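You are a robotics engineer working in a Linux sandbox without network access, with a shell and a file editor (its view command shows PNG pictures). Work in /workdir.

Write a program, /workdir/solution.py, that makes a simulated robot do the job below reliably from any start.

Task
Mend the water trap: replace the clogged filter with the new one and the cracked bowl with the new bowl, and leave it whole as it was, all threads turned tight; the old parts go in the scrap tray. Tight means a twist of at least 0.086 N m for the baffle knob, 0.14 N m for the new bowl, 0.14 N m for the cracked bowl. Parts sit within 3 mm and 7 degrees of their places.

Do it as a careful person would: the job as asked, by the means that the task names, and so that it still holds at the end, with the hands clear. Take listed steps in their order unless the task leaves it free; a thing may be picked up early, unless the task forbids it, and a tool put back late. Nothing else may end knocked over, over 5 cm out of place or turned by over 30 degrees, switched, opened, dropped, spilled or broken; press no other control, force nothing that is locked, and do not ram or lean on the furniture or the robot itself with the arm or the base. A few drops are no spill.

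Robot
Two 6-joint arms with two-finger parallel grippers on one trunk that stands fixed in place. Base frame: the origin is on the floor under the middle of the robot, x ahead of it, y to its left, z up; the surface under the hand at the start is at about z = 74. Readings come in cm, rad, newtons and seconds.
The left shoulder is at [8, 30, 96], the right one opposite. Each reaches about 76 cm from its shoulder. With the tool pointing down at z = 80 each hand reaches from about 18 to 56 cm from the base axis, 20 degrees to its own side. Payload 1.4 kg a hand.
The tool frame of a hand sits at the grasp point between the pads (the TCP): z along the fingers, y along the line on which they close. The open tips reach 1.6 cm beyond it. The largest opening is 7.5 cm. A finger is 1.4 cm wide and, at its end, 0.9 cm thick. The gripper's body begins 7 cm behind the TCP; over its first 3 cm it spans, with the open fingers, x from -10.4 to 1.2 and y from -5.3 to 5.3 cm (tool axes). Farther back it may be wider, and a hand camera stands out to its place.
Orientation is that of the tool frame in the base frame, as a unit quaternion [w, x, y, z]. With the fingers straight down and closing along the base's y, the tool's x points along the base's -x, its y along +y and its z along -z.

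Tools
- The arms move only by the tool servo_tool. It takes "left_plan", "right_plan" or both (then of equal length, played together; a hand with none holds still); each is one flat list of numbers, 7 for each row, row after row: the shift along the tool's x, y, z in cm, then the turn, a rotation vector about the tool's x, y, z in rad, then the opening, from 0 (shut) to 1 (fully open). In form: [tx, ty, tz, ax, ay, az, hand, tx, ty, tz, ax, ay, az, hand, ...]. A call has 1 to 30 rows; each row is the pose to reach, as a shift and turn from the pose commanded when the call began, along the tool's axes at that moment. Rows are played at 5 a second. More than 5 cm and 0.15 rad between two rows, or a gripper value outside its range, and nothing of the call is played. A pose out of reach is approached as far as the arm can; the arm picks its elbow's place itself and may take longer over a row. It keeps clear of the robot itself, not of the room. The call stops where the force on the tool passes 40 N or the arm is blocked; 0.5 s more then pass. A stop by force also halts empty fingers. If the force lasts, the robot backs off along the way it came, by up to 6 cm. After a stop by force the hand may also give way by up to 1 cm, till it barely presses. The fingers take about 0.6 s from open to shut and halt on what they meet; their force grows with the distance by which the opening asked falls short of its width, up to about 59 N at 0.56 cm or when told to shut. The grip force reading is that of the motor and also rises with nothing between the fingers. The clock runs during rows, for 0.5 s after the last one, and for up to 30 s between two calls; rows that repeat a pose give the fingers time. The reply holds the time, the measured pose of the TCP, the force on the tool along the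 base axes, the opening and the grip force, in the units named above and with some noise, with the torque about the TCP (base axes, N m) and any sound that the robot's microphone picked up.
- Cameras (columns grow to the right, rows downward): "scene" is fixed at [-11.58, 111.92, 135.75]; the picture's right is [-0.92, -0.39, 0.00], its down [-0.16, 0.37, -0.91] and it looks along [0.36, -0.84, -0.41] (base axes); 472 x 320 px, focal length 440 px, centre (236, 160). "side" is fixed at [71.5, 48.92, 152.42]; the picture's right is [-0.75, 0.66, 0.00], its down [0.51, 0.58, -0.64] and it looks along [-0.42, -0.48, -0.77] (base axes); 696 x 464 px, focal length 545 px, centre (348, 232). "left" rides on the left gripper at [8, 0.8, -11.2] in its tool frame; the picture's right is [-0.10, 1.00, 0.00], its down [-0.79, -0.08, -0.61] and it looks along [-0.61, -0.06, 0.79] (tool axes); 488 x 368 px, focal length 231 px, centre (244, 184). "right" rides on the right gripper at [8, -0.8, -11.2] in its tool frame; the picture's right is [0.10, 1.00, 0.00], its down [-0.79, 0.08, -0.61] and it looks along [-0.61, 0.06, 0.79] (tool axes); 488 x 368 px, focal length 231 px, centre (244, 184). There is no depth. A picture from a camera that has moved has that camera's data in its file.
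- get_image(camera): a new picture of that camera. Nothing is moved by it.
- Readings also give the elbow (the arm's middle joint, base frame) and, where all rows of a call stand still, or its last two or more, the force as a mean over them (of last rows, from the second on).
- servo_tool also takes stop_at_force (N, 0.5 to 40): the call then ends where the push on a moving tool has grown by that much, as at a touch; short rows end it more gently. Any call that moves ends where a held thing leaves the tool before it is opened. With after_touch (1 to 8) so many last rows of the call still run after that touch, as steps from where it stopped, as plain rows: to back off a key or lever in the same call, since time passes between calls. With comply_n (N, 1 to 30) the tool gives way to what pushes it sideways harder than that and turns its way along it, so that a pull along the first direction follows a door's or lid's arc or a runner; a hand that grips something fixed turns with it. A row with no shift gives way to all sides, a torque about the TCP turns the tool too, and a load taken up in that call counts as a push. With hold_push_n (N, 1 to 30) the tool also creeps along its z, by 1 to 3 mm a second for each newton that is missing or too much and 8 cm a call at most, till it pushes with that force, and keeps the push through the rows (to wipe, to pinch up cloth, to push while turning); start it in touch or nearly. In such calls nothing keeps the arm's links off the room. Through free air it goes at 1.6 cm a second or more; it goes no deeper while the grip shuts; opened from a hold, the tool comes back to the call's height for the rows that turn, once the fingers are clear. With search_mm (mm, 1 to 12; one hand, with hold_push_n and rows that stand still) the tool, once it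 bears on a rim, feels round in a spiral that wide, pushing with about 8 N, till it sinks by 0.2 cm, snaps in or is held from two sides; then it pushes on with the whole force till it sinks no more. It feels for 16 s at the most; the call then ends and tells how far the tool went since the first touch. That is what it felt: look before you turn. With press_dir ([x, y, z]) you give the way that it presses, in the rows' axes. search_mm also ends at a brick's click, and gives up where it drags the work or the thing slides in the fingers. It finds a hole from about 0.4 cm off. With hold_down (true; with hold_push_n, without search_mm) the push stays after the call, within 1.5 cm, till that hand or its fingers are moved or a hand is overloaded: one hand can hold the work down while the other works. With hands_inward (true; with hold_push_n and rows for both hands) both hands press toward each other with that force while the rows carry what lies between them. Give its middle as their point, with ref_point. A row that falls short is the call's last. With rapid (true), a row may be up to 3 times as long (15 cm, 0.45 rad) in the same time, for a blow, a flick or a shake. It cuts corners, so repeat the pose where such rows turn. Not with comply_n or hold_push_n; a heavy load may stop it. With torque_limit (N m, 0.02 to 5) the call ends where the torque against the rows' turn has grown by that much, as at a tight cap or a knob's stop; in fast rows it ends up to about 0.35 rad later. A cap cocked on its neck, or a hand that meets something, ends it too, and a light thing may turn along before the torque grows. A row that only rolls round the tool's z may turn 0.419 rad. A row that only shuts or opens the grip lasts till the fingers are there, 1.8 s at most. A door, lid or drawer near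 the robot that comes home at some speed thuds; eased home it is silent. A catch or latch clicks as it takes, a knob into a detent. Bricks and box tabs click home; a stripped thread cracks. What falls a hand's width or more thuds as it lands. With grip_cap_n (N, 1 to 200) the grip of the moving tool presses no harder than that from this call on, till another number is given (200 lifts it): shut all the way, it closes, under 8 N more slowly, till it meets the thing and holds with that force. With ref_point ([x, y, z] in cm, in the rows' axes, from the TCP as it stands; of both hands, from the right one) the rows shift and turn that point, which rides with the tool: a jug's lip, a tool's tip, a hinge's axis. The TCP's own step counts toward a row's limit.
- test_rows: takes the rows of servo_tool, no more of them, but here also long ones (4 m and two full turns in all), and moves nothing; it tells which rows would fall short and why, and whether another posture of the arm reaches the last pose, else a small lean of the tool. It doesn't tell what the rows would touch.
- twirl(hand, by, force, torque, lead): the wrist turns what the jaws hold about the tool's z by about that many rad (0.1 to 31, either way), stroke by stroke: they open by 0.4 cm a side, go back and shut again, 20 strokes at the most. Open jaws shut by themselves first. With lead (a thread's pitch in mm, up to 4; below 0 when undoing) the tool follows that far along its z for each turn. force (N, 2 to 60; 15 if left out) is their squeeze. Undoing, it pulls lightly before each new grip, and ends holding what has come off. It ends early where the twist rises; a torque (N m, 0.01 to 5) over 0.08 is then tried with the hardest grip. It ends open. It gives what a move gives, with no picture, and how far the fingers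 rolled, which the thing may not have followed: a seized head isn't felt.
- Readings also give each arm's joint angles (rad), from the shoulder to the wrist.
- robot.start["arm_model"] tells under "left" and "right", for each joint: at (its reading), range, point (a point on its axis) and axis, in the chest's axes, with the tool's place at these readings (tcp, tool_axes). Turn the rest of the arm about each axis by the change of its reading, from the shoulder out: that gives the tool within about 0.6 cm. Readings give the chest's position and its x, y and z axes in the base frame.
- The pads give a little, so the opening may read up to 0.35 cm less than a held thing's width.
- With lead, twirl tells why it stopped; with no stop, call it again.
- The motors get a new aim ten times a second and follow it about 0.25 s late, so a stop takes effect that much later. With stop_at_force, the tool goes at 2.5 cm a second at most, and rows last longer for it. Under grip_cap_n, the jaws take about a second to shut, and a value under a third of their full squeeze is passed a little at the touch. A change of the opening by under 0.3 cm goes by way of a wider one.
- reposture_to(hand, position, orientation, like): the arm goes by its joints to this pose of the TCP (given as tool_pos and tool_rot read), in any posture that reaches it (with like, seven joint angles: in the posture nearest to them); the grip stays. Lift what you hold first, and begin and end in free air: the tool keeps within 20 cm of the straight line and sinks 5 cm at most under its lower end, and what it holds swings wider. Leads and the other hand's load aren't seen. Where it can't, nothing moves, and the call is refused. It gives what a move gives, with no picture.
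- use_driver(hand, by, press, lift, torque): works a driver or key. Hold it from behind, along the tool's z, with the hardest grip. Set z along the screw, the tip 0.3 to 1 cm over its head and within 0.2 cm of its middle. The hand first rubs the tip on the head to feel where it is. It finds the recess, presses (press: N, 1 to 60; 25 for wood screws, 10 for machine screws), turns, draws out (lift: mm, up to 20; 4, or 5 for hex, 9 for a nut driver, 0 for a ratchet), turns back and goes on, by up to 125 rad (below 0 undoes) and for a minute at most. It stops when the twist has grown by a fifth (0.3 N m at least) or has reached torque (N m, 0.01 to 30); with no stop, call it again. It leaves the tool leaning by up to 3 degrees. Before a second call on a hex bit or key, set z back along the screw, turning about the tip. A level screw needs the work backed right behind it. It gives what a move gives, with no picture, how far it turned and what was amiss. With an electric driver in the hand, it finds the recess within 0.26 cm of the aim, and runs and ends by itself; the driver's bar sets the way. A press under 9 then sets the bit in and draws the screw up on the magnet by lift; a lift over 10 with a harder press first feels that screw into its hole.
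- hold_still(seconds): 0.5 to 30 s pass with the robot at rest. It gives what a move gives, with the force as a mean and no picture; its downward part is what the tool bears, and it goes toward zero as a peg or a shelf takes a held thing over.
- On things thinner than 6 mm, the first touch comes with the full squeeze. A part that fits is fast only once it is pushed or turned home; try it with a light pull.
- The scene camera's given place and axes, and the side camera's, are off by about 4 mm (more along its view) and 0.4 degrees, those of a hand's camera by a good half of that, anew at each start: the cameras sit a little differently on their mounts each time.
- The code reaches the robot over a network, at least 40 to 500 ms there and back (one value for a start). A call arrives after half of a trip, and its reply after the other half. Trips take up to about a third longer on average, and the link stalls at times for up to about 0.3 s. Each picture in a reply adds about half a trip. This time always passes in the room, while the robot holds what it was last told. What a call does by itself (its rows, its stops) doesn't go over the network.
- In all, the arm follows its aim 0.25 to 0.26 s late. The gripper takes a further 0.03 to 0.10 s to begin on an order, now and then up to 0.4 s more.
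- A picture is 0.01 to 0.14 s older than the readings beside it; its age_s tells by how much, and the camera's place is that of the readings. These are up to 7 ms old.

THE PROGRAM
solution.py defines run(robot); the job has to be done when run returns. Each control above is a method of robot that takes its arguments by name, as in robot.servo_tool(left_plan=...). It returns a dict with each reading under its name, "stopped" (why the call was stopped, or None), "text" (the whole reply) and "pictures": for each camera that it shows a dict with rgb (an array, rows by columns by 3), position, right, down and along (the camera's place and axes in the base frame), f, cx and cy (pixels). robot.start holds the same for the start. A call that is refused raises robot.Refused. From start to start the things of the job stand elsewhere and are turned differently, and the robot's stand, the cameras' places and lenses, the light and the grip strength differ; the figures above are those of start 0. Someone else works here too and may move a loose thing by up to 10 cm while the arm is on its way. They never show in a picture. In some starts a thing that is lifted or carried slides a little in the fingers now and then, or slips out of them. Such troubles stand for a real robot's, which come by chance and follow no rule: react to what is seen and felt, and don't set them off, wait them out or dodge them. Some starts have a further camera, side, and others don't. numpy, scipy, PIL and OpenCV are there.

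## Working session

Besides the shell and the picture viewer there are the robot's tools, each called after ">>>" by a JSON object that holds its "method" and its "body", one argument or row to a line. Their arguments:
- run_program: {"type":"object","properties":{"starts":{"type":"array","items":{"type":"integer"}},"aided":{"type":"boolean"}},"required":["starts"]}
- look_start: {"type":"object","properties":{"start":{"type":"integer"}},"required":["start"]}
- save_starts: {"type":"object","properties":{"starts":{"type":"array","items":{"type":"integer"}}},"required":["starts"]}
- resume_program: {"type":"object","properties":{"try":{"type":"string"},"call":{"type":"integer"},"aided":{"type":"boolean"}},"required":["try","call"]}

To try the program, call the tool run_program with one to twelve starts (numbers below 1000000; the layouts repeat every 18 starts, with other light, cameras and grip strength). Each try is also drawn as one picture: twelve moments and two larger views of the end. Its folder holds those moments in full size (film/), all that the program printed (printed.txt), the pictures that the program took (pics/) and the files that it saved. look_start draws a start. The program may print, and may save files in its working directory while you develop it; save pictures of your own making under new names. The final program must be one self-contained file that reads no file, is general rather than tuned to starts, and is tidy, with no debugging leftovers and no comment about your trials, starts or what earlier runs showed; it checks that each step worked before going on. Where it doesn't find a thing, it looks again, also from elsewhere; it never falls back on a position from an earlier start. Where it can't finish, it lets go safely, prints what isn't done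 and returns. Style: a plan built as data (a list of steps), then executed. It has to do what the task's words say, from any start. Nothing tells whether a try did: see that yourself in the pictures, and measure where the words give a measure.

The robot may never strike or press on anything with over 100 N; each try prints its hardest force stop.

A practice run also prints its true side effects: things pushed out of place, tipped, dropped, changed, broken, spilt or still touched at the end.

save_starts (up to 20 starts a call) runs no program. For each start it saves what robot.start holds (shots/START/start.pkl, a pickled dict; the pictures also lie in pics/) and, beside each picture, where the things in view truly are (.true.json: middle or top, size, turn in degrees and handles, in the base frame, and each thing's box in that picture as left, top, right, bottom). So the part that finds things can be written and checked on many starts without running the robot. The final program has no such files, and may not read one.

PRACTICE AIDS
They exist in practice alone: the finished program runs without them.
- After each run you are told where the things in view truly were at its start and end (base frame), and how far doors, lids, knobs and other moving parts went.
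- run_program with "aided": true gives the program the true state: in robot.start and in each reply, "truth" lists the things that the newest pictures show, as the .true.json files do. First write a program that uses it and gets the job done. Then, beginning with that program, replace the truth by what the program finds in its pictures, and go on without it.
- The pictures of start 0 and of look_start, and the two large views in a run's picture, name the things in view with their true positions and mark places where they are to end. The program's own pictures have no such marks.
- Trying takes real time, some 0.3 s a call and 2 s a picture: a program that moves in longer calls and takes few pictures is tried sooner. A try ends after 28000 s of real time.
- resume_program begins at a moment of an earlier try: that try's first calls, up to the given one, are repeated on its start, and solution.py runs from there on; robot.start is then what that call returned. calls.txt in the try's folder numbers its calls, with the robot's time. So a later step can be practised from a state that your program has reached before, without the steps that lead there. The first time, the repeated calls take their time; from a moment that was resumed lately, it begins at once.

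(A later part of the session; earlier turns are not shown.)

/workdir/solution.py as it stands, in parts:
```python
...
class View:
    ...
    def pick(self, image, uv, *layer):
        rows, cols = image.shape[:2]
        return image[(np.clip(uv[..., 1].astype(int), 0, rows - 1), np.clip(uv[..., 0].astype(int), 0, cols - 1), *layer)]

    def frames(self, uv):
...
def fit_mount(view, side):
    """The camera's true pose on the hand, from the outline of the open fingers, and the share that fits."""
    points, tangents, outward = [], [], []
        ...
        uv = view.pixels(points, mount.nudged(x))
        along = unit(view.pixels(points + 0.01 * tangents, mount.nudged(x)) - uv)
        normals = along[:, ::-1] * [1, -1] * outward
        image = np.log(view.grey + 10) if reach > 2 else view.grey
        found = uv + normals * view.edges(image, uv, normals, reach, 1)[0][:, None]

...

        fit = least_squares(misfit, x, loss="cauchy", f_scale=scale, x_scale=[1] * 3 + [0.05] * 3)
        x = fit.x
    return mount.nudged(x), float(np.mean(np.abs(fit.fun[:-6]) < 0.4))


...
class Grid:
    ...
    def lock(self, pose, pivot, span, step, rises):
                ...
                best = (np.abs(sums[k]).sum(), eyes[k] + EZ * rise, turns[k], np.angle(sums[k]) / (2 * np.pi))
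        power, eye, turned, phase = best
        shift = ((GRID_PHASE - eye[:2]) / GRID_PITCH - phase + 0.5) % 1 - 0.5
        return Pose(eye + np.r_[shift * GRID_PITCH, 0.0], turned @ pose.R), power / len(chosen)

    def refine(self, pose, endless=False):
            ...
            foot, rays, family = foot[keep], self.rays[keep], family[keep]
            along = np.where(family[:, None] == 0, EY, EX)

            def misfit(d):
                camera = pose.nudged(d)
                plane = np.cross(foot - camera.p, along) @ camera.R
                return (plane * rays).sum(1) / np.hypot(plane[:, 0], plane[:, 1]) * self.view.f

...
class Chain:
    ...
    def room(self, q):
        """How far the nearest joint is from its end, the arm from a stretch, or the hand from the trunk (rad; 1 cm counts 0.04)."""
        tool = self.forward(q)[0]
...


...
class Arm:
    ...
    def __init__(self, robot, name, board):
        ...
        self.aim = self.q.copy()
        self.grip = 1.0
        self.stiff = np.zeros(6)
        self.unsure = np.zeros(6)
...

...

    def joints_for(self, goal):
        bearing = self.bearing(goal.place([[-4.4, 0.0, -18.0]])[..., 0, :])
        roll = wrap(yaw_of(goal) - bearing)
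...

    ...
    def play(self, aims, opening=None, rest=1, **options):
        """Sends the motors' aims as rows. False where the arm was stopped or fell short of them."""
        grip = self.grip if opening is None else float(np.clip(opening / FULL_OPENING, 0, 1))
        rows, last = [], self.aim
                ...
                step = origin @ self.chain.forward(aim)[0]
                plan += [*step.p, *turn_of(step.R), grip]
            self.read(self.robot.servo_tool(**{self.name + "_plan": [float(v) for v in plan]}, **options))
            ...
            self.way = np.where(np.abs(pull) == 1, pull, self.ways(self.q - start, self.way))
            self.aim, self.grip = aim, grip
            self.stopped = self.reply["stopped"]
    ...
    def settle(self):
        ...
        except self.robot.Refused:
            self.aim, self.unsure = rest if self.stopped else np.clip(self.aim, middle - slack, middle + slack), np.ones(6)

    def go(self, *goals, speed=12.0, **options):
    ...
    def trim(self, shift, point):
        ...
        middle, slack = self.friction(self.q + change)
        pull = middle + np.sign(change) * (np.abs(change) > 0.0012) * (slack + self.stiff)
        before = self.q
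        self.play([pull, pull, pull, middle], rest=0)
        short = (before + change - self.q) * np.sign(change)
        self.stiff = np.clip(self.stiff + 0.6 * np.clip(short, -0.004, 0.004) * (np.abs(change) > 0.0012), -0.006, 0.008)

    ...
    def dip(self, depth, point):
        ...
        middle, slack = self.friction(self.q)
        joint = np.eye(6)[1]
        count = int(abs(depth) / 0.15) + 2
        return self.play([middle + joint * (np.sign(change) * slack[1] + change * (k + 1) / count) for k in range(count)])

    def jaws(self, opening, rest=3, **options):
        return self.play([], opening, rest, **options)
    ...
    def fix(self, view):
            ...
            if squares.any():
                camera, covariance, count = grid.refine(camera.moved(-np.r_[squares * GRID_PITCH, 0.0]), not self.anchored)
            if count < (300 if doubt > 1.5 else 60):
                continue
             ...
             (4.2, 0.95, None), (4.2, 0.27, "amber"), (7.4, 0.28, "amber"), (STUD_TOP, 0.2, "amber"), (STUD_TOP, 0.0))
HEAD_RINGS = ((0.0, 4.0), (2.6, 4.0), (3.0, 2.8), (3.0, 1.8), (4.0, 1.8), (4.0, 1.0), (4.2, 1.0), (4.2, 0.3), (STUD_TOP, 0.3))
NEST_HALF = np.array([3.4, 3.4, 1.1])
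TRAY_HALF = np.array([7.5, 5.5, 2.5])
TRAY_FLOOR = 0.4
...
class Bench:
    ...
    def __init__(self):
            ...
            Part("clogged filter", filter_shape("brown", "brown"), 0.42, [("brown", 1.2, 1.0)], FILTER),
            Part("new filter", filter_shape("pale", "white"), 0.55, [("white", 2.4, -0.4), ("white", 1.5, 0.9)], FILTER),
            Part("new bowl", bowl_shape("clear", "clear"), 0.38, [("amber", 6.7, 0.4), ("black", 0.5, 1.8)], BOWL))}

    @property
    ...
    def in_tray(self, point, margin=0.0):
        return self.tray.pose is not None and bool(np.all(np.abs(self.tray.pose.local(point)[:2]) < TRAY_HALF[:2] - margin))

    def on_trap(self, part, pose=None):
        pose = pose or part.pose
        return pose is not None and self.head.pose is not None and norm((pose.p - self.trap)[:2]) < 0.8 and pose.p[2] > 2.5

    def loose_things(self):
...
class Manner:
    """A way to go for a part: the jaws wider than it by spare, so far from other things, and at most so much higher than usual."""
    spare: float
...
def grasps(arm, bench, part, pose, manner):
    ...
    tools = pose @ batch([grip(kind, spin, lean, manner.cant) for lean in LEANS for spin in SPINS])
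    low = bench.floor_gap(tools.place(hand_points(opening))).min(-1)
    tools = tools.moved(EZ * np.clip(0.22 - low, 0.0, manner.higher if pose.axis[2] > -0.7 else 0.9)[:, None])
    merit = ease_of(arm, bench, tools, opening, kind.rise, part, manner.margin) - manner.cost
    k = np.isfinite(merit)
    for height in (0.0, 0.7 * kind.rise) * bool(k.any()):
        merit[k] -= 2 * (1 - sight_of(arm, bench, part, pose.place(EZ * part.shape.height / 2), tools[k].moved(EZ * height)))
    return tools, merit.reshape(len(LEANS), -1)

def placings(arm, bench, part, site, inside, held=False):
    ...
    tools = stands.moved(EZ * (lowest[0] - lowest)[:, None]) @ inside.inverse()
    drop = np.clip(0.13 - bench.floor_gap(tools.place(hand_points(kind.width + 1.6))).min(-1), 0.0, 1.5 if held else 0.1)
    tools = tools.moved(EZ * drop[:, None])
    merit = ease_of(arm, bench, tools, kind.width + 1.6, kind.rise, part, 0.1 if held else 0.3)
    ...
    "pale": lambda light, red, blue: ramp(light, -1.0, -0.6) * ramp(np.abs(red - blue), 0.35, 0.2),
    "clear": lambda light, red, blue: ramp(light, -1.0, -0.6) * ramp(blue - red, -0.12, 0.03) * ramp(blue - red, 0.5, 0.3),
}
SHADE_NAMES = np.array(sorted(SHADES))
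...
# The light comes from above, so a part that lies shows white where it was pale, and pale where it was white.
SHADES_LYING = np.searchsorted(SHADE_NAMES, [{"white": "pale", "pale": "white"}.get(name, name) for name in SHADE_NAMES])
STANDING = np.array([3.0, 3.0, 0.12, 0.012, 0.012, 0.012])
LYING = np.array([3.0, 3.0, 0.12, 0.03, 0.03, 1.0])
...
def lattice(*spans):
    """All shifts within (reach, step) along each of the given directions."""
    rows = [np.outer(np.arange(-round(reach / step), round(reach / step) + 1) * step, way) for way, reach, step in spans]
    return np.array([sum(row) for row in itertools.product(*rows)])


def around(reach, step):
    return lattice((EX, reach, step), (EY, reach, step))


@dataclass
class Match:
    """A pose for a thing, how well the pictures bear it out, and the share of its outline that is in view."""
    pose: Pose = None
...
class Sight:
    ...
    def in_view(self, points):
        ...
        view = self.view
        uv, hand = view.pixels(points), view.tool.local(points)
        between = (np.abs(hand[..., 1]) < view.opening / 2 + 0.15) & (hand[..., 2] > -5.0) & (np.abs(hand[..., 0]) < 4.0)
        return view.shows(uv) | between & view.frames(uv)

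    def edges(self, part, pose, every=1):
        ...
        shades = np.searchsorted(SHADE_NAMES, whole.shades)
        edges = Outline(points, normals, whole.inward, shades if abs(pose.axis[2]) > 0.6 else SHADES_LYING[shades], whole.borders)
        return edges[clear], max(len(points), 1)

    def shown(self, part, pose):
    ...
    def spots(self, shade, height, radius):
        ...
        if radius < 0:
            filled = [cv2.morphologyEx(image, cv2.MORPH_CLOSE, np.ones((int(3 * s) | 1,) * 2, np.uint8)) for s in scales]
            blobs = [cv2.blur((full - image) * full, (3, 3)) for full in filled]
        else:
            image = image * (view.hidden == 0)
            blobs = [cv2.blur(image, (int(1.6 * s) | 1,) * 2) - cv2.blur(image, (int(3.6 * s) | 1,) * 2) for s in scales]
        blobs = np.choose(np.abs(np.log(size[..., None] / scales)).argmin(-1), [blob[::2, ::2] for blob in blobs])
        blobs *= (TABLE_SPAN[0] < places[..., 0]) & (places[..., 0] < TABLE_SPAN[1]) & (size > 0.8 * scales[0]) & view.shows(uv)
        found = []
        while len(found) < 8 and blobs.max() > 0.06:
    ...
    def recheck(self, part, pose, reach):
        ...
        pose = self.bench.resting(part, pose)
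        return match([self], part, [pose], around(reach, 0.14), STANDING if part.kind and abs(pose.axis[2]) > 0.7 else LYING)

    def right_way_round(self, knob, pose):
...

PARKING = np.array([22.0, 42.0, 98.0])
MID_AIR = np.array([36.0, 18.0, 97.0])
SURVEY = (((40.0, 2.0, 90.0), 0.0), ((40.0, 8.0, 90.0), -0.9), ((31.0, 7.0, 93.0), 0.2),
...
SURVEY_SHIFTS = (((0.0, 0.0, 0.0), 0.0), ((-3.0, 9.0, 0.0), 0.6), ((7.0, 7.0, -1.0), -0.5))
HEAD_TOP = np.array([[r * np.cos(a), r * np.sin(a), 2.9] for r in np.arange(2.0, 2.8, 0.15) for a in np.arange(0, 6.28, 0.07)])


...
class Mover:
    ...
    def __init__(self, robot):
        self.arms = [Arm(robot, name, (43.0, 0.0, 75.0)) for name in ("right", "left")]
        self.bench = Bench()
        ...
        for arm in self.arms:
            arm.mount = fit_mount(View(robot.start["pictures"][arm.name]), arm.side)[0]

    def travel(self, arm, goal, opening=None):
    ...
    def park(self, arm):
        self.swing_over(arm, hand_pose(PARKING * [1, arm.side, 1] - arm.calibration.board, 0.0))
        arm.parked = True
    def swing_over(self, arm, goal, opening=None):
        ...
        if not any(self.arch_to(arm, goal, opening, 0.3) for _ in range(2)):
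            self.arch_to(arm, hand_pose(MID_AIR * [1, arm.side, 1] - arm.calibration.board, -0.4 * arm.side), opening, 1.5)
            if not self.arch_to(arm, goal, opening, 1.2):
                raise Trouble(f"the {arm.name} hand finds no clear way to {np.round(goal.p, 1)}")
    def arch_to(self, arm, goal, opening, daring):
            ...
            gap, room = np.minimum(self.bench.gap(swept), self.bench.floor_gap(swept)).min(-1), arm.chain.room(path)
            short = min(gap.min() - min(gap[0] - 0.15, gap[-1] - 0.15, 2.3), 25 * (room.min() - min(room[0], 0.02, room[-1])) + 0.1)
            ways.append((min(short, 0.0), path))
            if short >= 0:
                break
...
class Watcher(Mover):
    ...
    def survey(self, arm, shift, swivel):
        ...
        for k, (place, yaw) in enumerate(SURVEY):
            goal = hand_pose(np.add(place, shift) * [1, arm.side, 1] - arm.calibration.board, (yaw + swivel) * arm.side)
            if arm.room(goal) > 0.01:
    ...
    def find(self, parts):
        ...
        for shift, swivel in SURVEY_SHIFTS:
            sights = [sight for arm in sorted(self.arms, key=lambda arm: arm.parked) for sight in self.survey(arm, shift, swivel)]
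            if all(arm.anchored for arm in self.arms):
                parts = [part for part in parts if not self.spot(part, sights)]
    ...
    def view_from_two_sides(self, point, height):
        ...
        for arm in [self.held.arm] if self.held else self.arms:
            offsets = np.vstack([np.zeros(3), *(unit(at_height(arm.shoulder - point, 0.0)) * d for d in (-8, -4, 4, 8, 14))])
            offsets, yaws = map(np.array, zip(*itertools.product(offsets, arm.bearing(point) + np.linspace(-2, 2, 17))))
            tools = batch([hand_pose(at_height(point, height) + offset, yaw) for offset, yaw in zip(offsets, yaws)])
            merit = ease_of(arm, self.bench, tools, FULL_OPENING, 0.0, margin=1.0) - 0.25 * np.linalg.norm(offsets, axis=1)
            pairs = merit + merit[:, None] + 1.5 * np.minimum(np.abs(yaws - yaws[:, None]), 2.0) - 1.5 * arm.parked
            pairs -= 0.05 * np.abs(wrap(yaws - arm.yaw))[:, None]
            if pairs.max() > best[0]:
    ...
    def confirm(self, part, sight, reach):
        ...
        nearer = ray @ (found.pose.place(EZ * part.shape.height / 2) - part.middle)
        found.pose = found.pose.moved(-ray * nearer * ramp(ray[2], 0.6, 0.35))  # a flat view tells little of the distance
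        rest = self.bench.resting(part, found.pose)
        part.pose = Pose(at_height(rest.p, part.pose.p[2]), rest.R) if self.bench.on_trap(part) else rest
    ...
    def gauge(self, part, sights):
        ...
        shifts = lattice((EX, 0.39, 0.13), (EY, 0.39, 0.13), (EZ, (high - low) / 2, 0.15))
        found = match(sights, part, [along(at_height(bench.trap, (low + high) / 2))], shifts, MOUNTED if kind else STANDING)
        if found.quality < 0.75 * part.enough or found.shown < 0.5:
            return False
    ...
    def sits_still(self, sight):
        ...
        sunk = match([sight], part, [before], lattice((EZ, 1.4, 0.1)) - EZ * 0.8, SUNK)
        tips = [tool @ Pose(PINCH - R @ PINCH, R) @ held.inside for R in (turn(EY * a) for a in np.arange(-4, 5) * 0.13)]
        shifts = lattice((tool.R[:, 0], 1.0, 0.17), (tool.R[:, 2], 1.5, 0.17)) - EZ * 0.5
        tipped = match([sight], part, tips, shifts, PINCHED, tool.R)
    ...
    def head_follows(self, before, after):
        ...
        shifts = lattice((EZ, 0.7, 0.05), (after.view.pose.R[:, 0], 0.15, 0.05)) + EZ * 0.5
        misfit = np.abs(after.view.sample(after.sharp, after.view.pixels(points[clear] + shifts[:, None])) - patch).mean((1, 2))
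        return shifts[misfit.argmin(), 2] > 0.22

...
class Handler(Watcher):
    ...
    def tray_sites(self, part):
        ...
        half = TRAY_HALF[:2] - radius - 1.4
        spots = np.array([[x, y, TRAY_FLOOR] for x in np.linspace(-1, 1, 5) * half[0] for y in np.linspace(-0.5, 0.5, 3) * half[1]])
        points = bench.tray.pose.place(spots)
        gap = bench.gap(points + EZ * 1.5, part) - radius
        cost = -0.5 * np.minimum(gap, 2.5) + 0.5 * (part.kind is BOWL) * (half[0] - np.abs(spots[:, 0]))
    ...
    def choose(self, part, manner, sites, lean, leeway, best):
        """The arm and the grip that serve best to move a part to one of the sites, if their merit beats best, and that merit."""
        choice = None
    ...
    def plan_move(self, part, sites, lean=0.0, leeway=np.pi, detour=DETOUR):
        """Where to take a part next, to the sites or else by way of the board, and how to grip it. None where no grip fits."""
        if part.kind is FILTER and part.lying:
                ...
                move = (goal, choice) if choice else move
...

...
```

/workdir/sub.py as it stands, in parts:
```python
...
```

```bash
cd /workdir && cat > tidy1.py <<'EOF'
from sub import sub
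# 20
sub(20, '''        return image[(np.clip(uv[..., 1].astype(int), 0, rows - 1), np.clip(uv[..., 0].astype(int), 0, cols - 1), *layer)]
''','''        row, col = np.clip(uv[..., 1].astype(int), 0, rows - 1), np.clip(uv[..., 0].astype(int), 0, cols - 1)
        return image[(row, col, *layer)]
''')
sub(20, '''"""The camera's true pose on the hand, from the outline of the open fingers, and the share that fits."""''',
 '''"""The camera's true pose on the hand, from the outline of the open fingers."""''')
sub(20, '''        along = unit(view.pixels(points + 0.01 * tangents, mount.nudged(x)) - uv)
        normals = along[:, ::-1] * [1, -1] * outward
''','''        onward = unit(view.pixels(points + 0.01 * tangents, mount.nudged(x)) - uv)
        normals = onward[:, ::-1] * [1, -1] * outward
''')
sub(20, '''        fit = least_squares(misfit, x, loss="cauchy", f_scale=scale, x_scale=[1] * 3 + [0.05] * 3)
        x = fit.x
    return mount.nudged(x), float(np.mean(np.abs(fit.fun[:-6]) < 0.4))
''','''        x = least_squares(misfit, x, loss="cauchy", f_scale=scale, x_scale=[1] * 3 + [0.05] * 3).x
    return mount.nudged(x)
''')
sub(55, "arm.side)[0]\n", "arm.side)\n")
sub(20, "power, eye, turned, phase = best", "power, eye, swivel, phase = best")
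sub(20, "turned @ pose.R), power / len(chosen)", "swivel @ pose.R), power / len(chosen)")
sub(20, "            along = np.where(family[:, None] == 0, EY, EX)\n", "            ways = np.where(family[:, None] == 0, EY, EX)\n")
sub(20, "np.cross(foot - camera.p, along) @ camera.R", "np.cross(foot - camera.p, ways) @ camera.R")
# 30
sub(30, '''"""How far the nearest joint is from its end, the arm from a stretch, or the hand from the trunk (rad; 1 cm counts 0.04)."""''',
'''"""The least room to a joint's end, to a stretched arm or to the trunk, in rad; 1 cm counts as 0.04."""''')
sub(30, '''            self.aim, self.unsure = rest if self.stopped else np.clip(self.aim, middle - slack, middle + slack), np.ones(6)
''','''            self.aim = rest if self.stopped else np.clip(self.aim, middle - slack, middle + slack)
            self.unsure = np.ones(6)
''')
sub(30, '''        pull = middle + np.sign(change) * (np.abs(change) > 0.0012) * (slack + self.stiff)
''','''        moving = np.abs(change) > 0.0012
        pull = middle + np.sign(change) * moving * (slack + self.stiff)
''')
sub(30, '''np.clip(short, -0.004, 0.004) * (np.abs(change) > 0.0012), -0.006, 0.008)''', '''np.clip(short, -0.004, 0.004) * moving, -0.006, 0.008)''')
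sub(30, '''        joint = np.eye(6)[1]
        count = int(abs(depth) / 0.15) + 2
        return self.play([middle + joint * (np.sign(change) * slack[1] + change * (k + 1) / count) for k in range(count)])
''','''        count = int(abs(depth) / 0.15) + 2
        angles = np.sign(change) * slack[1] + change * np.arange(1, count + 1) / count
        return self.play(middle + np.outer(angles, np.eye(6)[1]))
''')
sub(30, '''                camera, covariance, count = grid.refine(camera.moved(-np.r_[squares * GRID_PITCH, 0.0]), not self.anchored)
''','''                camera = camera.moved(-np.r_[squares * GRID_PITCH, 0.0])
                camera, covariance, count = grid.refine(camera, endless=not self.anchored)
''')
sub(30, '''        grip = self.grip if opening is None else float(np.clip(opening / FULL_OPENING, 0, 1))''', '''        hand = self.hand if opening is None else float(np.clip(opening / FULL_OPENING, 0, 1))''')
sub(30, "plan += [*step.p, *turn_of(step.R), grip]", "plan += [*step.p, *turn_of(step.R), hand]")
sub(30, "self.aim, self.grip = aim, grip", "self.aim, self.hand = aim, hand")
sub(30, "        self.grip = 1.0\n", "        self.hand = 1.0\n")
# 40
sub(40, '''HEAD_RINGS = ((0.0, 4.0), (2.6, 4.0), (3.0, 2.8), (3.0, 1.8), (4.0, 1.8), (4.0, 1.0), (4.2, 1.0), (4.2, 0.3), (STUD_TOP, 0.3))
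''','''HEAD_RINGS = ((0.0, 4.0), (2.6, 4.0), (3.0, 2.8), (3.0, 1.8), (4.0, 1.8), (4.0, 1.0), (4.2, 1.0), (4.2, 0.3),
              (STUD_TOP, 0.3))
''')
sub(40, '''            Part("new filter", filter_shape("pale", "white"), 0.55, [("white", 2.4, -0.4), ("white", 1.5, 0.9)], FILTER),
''','''            Part("new filter", filter_shape("pale", "white"), 0.55,
                 [("white", 2.4, -0.4), ("white", 1.5, 0.9)], FILTER),
''')
sub(40, '''        return self.tray.pose is not None and bool(np.all(np.abs(self.tray.pose.local(point)[:2]) < TRAY_HALF[:2] - margin))
''','''        tray = self.tray.pose
        return tray is not None and bool(np.all(np.abs(tray.local(point)[:2]) < TRAY_HALF[:2] - margin))
''')
sub(40, '''        return pose is not None and self.head.pose is not None and norm((pose.p - self.trap)[:2]) < 0.8 and pose.p[2] > 2.5
''','''        if pose is None or self.head.pose is None:
            return False
        return norm((pose.p - self.trap)[:2]) < 0.8 and pose.p[2] > 2.5
''')
sub(40, '''"""A way to go for a part: the jaws wider than it by spare, so far from other things, and at most so much higher than usual."""''',
'''"""A way to go for a part: the jaws' spare width, their margin to other things, and how much higher they may be."""''')
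sub(40, '''    k = np.isfinite(merit)
    for height in (0.0, 0.7 * kind.rise) * bool(k.any()):
        merit[k] -= 2 * (1 - sight_of(arm, bench, part, pose.place(EZ * part.shape.height / 2), tools[k].moved(EZ * height)))
''','''    k, middle = np.isfinite(merit), pose.place(EZ * part.shape.height / 2)
    if k.any():
        for height in (0.0, 0.7 * kind.rise):
            merit[k] -= 2 * (1 - sight_of(arm, bench, part, middle, tools[k].moved(EZ * height)))
''')
sub(40, '''    drop = np.clip(0.13 - bench.floor_gap(tools.place(hand_points(kind.width + 1.6))).min(-1), 0.0, 1.5 if held else 0.1)
''','''    low = bench.floor_gap(tools.place(hand_points(kind.width + 1.6))).min(-1)
    drop = np.clip(0.13 - low, 0.0, 1.5 if held else 0.1)
''')
# 50
sub(50, '''    "clear": lambda light, red, blue: ramp(light, -1.0, -0.6) * ramp(blue - red, -0.12, 0.03) * ramp(blue - red, 0.5, 0.3),
''','''    "clear": lambda light, red, blue: (ramp(light, -1.0, -0.6) * ramp(blue - red, -0.12, 0.03)
                                       * ramp(blue - red, 0.5, 0.3)),
''')
sub(50, '''SHADES_LYING = np.searchsorted(SHADE_NAMES, [{"white": "pale", "pale": "white"}.get(name, name) for name in SHADE_NAMES])
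''','''SHADES_LYING = np.searchsorted(SHADE_NAMES, [{"white": "pale", "pale": "white"}.get(n, n) for n in SHADE_NAMES])
''')
sub(50, '''    rows = [np.outer(np.arange(-round(reach / step), round(reach / step) + 1) * step, way) for way, reach, step in spans]
''','''    rows = [np.outer(np.arange(-round(reach / step), round(reach / step) + 1) * step, way)
            for way, reach, step in spans]
''')
sub(50, '''        uv, hand = view.pixels(points), view.tool.local(points)
        between = (np.abs(hand[..., 1]) < view.opening / 2 + 0.15) & (hand[..., 2] > -5.0) & (np.abs(hand[..., 0]) < 4.0)
''','''        uv, (x, y, z) = view.pixels(points), np.moveaxis(view.tool.local(points), -1, 0)
        between = (np.abs(y) < view.opening / 2 + 0.15) & (z > -5.0) & (np.abs(x) < 4.0)
''')
sub(50, '''        edges = Outline(points, normals, whole.inward, shades if abs(pose.axis[2]) > 0.6 else SHADES_LYING[shades], whole.borders)
        return edges[clear], max(len(points), 1)
''','''        shades = shades if abs(pose.axis[2]) > 0.6 else SHADES_LYING[shades]
        return Outline(points, normals, whole.inward, shades, whole.borders)[clear], max(len(points), 1)
''')
sub(50, '''            filled = [cv2.morphologyEx(image, cv2.MORPH_CLOSE, np.ones((int(3 * s) | 1,) * 2, np.uint8)) for s in scales]
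''','''            filled = [cv2.morphologyEx(image, cv2.MORPH_CLOSE, np.ones(window(3 * s), np.uint8)) for s in scales]
''')
sub(50, '''            blobs = [cv2.blur(image, (int(1.6 * s) | 1,) * 2) - cv2.blur(image, (int(3.6 * s) | 1,) * 2) for s in scales]
''','''            blobs = [cv2.blur(image, window(1.6 * s)) - cv2.blur(image, window(3.6 * s)) for s in scales]
''')
sub(50, '''def around(reach, step):
    return lattice((EX, reach, step), (EY, reach, step))
''','''def around(reach, step):
    return lattice((EX, reach, step), (EY, reach, step))


def window(size):
    return (int(size) | 1,) * 2
''')
sub(50, '''        blobs *= (TABLE_SPAN[0] < places[..., 0]) & (places[..., 0] < TABLE_SPAN[1]) & (size > 0.8 * scales[0]) & view.shows(uv)
''','''        on_table = (TABLE_SPAN[0] < places[..., 0]) & (places[..., 0] < TABLE_SPAN[1])
        blobs *= on_table & (size > 0.8 * scales[0]) & view.shows(uv)
''')
sub(50, '''        return match([self], part, [pose], around(reach, 0.14), STANDING if part.kind and abs(pose.axis[2]) > 0.7 else LYING)
''','''        spread = STANDING if part.kind and abs(pose.axis[2]) > 0.7 else LYING
        return match([self], part, [pose], around(reach, 0.14), spread)
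''')
# 55
sub(55, '''HEAD_TOP = np.array([[r * np.cos(a), r * np.sin(a), 2.9] for r in np.arange(2.0, 2.8, 0.15) for a in np.arange(0, 6.28, 0.07)])
''','''HEAD_TOP = ring_points([(2.9, radius) for radius in np.arange(2.0, 2.8, 0.15)], 90)
''')
sub(55, '''PARKING = np.array([22.0, 42.0, 98.0])
''','''# Places in the base frame, for the left arm. The board is looked for from around a spot ahead of the robot.
AHEAD = (43.0, 0.0, 75.0)
PARKING = np.array([22.0, 42.0, 98.0])
''')
sub(55, "Arm(robot, name, (43.0, 0.0, 75.0))", "Arm(robot, name, AHEAD)")
sub(55, '''            self.arch_to(arm, hand_pose(MID_AIR * [1, arm.side, 1] - arm.calibration.board, -0.4 * arm.side), opening, 1.5)
''','''            self.arch_to(arm, arm.pointing_down(MID_AIR, -0.4), opening, 1.5)
''')
sub(55, "self.swing_over(arm, hand_pose(PARKING * [1, arm.side, 1] - arm.calibration.board, 0.0))", "self.swing_over(arm, arm.pointing_down(PARKING, 0.0))")
sub(55, "goal = hand_pose(np.add(place, shift) * [1, arm.side, 1] - arm.calibration.board, (yaw + swivel) * arm.side)", "goal = arm.pointing_down(np.add(place, shift), yaw + swivel)")
sub(30, '''    def joints_for(self, goal):
''','''    def pointing_down(self, place, yaw):
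        """The pose with the fingers down at a place in the base frame, mirrored for the right arm."""
        return hand_pose(place * [1, self.side, 1] - self.calibration.board, yaw * self.side)

    def joints_for(self, goal):
''')
sub(55, '''            short = min(gap.min() - min(gap[0] - 0.15, gap[-1] - 0.15, 2.3), 25 * (room.min() - min(room[0], 0.02, room[-1])) + 0.1)
''','''            short = min(gap.min() - min(gap[0] - 0.15, gap[-1] - 0.15, 2.3),
                        25 * (room.min() - min(room[0], 0.02, room[-1])) + 0.1)
''')
sub(55, '''            sights = [sight for arm in sorted(self.arms, key=lambda arm: arm.parked) for sight in self.survey(arm, shift, swivel)]
''','''            arms = sorted(self.arms, key=lambda arm: arm.parked)
            sights = [sight for arm in arms for sight in self.survey(arm, shift, swivel)]
''')
sub(55, '''            offsets = np.vstack([np.zeros(3), *(unit(at_height(arm.shoulder - point, 0.0)) * d for d in (-8, -4, 4, 8, 14))])
''','''            offsets = np.outer([0, -8, -4, 4, 8, 14], unit(at_height(arm.shoulder - point, 0.0)))
''')
sub(55, '''            merit = ease_of(arm, self.bench, tools, FULL_OPENING, 0.0, margin=1.0) - 0.25 * np.linalg.norm(offsets, axis=1)
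''','''            merit = ease_of(arm, self.bench, tools, FULL_OPENING, 0.0, margin=1.0)
            merit -= 0.25 * np.linalg.norm(offsets, axis=1)
''')
sub(55, '''        found.pose = found.pose.moved(-ray * nearer * ramp(ray[2], 0.6, 0.35))  # a flat view tells little of the distance
''','''        # A flat view tells little of the distance.
        found.pose = found.pose.moved(-ray * nearer * ramp(ray[2], 0.6, 0.35))
''')
sub(55, '''        found = match(sights, part, [along(at_height(bench.trap, (low + high) / 2))], shifts, MOUNTED if kind else STANDING)
''','''        guess = along(at_height(bench.trap, (low + high) / 2))
        found = match(sights, part, [guess], shifts, MOUNTED if kind else STANDING)
''')
sub(55, '''        tips = [tool @ Pose(PINCH - R @ PINCH, R) @ held.inside for R in (turn(EY * a) for a in np.arange(-4, 5) * 0.13)]
''','''        turns = [turn(EY * angle) for angle in np.arange(-4, 5) * 0.13]
        tips = [tool @ Pose(PINCH - R @ PINCH, R) @ held.inside for R in turns]
''')
sub(55, '''        misfit = np.abs(after.view.sample(after.sharp, after.view.pixels(points[clear] + shifts[:, None])) - patch).mean((1, 2))
''','''        shifted = after.view.sample(after.sharp, after.view.pixels(points[clear] + shifts[:, None]))
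        misfit = np.abs(shifted - patch).mean((1, 2))
''')
# 60
sub(60, '''        spots = np.array([[x, y, TRAY_FLOOR] for x in np.linspace(-1, 1, 5) * half[0] for y in np.linspace(-0.5, 0.5, 3) * half[1]])
''','''        spots = np.array([[x, y, TRAY_FLOOR] for x in np.linspace(-1, 1, 5) * half[0]
                          for y in np.linspace(-0.5, 0.5, 3) * half[1]])
''')
sub(60, '''"""The arm and the grip that serve best to move a part to one of the sites, if their merit beats best, and that merit."""''',
'''"""The arm and grip that best move a part to one of the sites, if their merit beats best, and that merit."""''')
sub(60, '''"""Where to take a part next, to the sites or else by way of the board, and how to grip it. None where no grip fits."""''',
'''"""Where to take a part next, to the sites or by way of the board, and with which grip. None if none fits."""''')
sub(60, '''                choice, best = self.choose(part, manner, [(site, cost + extra) for site, cost in goal(part)], *liked, best)
''','''                priced = [(site, cost + extra) for site, cost in goal(part)]
                choice, best = self.choose(part, manner, priced, *liked, best)
''')
sub(60, '''"""Pinches a lying part by its ends and draws it away from what is beside it. False where there is no room to."""''',
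'''"""Pinches a lying part by its ends and draws it away from what is beside it. False where there is no room."""''')
sub(60, '''        yaws = np.arctan2(part.pose.axis[1], part.pose.axis[0]) + np.add.outer([np.pi / 2, -np.pi / 2], [0.0, 0.25, -0.25]).ravel()
''','''        bearing = np.arctan2(part.pose.axis[1], part.pose.axis[0])
        yaws = bearing + np.add.outer([np.pi / 2, -np.pi / 2], [0.0, 0.25, -0.25]).ravel()
''')
sub(60, '''        tools = tools.moved(EZ * np.clip(0.22 - bench.floor_gap(tools.place(hand_points(opening))).min(-1), 0.0, 0.6)[:, None])
''','''        low = bench.floor_gap(tools.place(hand_points(opening))).min(-1)
        tools = tools.moved(EZ * np.clip(0.22 - low, 0.0, 0.6)[:, None])
''')
sub(60, '''        gaps = np.array([bench.gap(points + share * shifts[:, None] + EZ * 0.3, part).min(-1) for share in (0.0, 0.3, 0.6, 1.0)])
''','''        gaps = np.array([bench.gap(points + share * shifts[:, None] + EZ * 0.3, part).min(-1)
                         for share in (0.0, 0.3, 0.6, 1.0)])
''')
sub(60, '''            options = [(site, cost, *placings(arm, self.bench, part, site, self.held.inside, True)) for site, cost in sites(part)]
            site, _, tool, merit = max(options, key=lambda option: option[3] - option[1], default=(None, 0, None, -np.inf))
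''','''            options = [(site, cost, *placings(arm, self.bench, part, site, self.held.inside, True))
                       for site, cost in sites(part)]
            site, _, tool, merit = max(options, key=lambda way: way[3] - way[1], default=(None, 0, None, -np.inf))
''')
# 70
sub(70, '''        self.find([part for part in (bench.parts["cracked bowl"], bench.tray, bench.parts["new bowl"], bench.parts["new filter"])
                   if part.pose is None])
''','''        things = (bench.parts["cracked bowl"], bench.tray, bench.parts["new bowl"], bench.parts["new filter"])
        self.find([thing for thing in things if thing.pose is None])
''')
sub(70, '''        tool = tools[(ease_of(arm, self.bench, tools, kind.width + 1.8, kind.rise, part) - 0.2 * np.abs(yaws - yaws[4])).argmax()]
''','''        merit = ease_of(arm, self.bench, tools, kind.width + 1.8, kind.rise, part)
        tool = tools[(merit - 0.2 * np.abs(yaws - yaws[4])).argmax()]
''')
sub(70, '''            self.glide_to(arm, Pose(at_height(self.bench.trap, kind.loose + max(above - 0.9, 0.0)) - R @ foot, R), speed=3.0)
''','''            lower = at_height(self.bench.trap, kind.loose + max(above - 0.9, 0.0))
            self.glide_to(arm, Pose(lower - R @ foot, R), speed=3.0)
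''')
sub(70, '''            runs, count = ndi.label((arm.room(tools) > 0.07) & (gap > 0.25))
            for run in range(1, count + 1):
                low, high = yaws[runs == run][[0, -1]]
''','''            spans, count = ndi.label((arm.room(tools) > 0.07) & (gap > 0.25))
            for span in range(1, count + 1):
                low, high = yaws[spans == span][[0, -1]]
''')
EOF
python3 tidy1.py && grep -n '\.grip\b\|fit_mount' src/*.py; awk 'length>120 && !/# DEV$/ {print FILENAME":"FNR": "$0}' src/[1-9]*.py; python3 build.py final && python3 t52.py; wc -l solution.py; cat src/05_dev.py
```

```text
src/20_view.py:104:def fit_mount(view, side):
src/55_watch.py:39:            arm.mount = fit_mount(View(robot.start["pictures"][arm.name]), arm.side)
used once: ['__matmul__']
attr never read: ['back']
lines 2360 longest [119, 119, 119, 119, 120, 120, 120, 120, 120, 120, 120, 120] 0
['open']
2360 solution.py
import pickle, time, os, sys, json, types  # DEV
import numpy as np  # DEV
np.set_printoptions(precision=2, suppress=True, linewidth=170)  # DEV
RESUME = None  # DEV
DROPS = 0.0  # DEV
def LOG(*a):  # DEV
    with open('log.txt', 'a') as f: print(*a, file=f)  # DEV
def DUMP(name, thing):  # DEV
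    with open(name, 'ab') as f: pickle.dump(thing, f)  # DEV
class Tap:  # DEV
    def __init__(s, robot):  # DEV
        s.robot, s.start, s.Refused, s.n, s.truth, s.t, s.known, s.board, s.step = robot, robot.start, robot.Refused, 0, robot.start.get('truth'), 0, {}, None, ''  # DEV
        s.note(s.truth); s.job, s.carried = None, set(); s.rng = np.random.default_rng(int(1000 * np.abs(robot.start['left_joint angles']).sum()))  # DEV
    def drop(s, k):  # DEV
        h = s.job and s.job.held; key = h and h.arm.name + '_plan'  # DEV
        if not h or key not in k or not 9 * 7 <= len(k[key]) <= 26 * 7 or (h.part.name, s.step) in s.carried or s.step in (1, 3): return  # DEV
        s.carried.add((h.part.name, s.step))  # DEV
        if s.rng.uniform() > DROPS: return  # DEV
        P = np.array(k[key]).reshape(-1, 7); r = s.rng.integers(0, len(P) - 2); P = np.vstack([P, P[[-1] * 4]]); P[r:r + 3, 6] = (h.arm.width + 0.8) / 7.5  # DEV
        k[key] = P.ravel().tolist(); LOG('DROPPING', h.part.name, 'row', r, 'of', len(P) - 4)  # DEV
    def note(s, truth):  # DEV
        for t in truth or []:  # DEV
            if 'centre' in t: s.known[t['name']] = t  # DEV
        if 'repair board' in s.known: s.board = np.array(s.known['repair board']['centre'])  # DEV
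    def __getattr__(s, name):  # DEV
        if name.startswith('__'): raise AttributeError(name)  # DEV
        def f(**k):  # DEV
            if DROPS and name == 'servo_tool': s.drop(k)  # DEV
            r = getattr(s.robot, name)(**k); s.n += 1; s.t = r.get('t', s.t)  # DEV
            if r.get('truth') and name == 'get_image': s.truth = r['truth']; s.note(s.truth)  # DEV
            x = [l for l in r['text'].split('\n') if not l.startswith(('left_', 'right_', 'chest', 't:', 'taken', 'stops so far', 'stopped')) and 'joints allow' not in l]  # DEV
            if x or r.get('stopped'): LOG('   [%d %s t=%.0f]' % (s.n, name, s.t), r.get('stopped'), x)  # DEV
            if name != 'get_image': DUMP('calls.pkl', (s.n, name, k, {a: b for a, b in r.items() if a not in ('pictures', 'truth', 'text')}))  # DEV
            return r  # DEV
        return f  # DEV
def KEEP(arm, view, tag=''):  # DEV
    DUMP('views.pkl', dict(n=arm.robot.n, tag=arm.robot.step, hand=arm.name, jpg=cv2.imencode('.jpg', view.rgb.astype(np.uint8), [cv2.IMWRITE_JPEG_QUALITY, 97, cv2.IMWRITE_JPEG_SAMPLING_FACTOR, cv2.IMWRITE_JPEG_SAMPLING_FACTOR_444])[1], f=view.f, centre=view.centre, pose=(view.pose.p, view.pose.R), tool=(view.tool.p, view.tool.R), mount=(arm.mount.p, arm.mount.R), width=arm.width, fixed=view.fixed, truth=arm.robot.truth, q=arm.q, board=arm.calibration.board.copy(), true_board=arm.robot.board))  # DEV
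def MODULE():  # DEV
    m = types.ModuleType(Tap.__module__); m.__dict__.update(globals()); sys.modules[Tap.__module__] = m  # DEV
def STORE(robot, job, k):  # DEV
    MODULE(); robot.step = k; robot.job = job  # DEV
    replies = [a.reply for a in job.arms]  # DEV
    for a in job.arms: a.robot = None; a.reply = {x: y for x, y in a.reply.items() if x != 'pictures'}  # DEV
    pickle.dump((job, k, robot.n, robot.known), open('state_%d_%d.pkl' % (k, robot.n), 'wb'))  # DEV
    for a in job.arms: a.robot = robot  # DEV
    LOG('SAVED', k, 'at call', robot.n, 't=%.0f' % robot.t, 'cpu %.0f' % time.process_time())  # DEV
def RESTORE(robot):  # DEV
    if not RESUME: return None  # DEV
    MODULE(); job, k, robot.n, robot.known = pickle.load(open(RESUME, 'rb')); robot.note(robot.truth)  # DEV
    for a in job.arms: a.robot = robot; a.read(robot.start)  # DEV
    for n, p in Bench().parts.items(): q = job.bench.parts[n]; q.kind, q.shape, q.marks, q.enough = p.kind, p.shape, p.marks, p.enough  # DEV
    return job, k  # DEV
def ERR(job, part, pose):  # DEV
    r = job.arms[0].robot; t = r.known.get({'trap head': 'water trap head'}.get(part.name, part.name))  # DEV
    if not t or r.board is None: return ''  # DEV
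    return 'E%s t%d' % (pose.place(EZ * part.shape.height / 2) - (np.array(t['centre']) - r.board), t['tilt'])  # DEV
```

```bash
cd /workdir && python3 build.py
```

```text
(no output)
```

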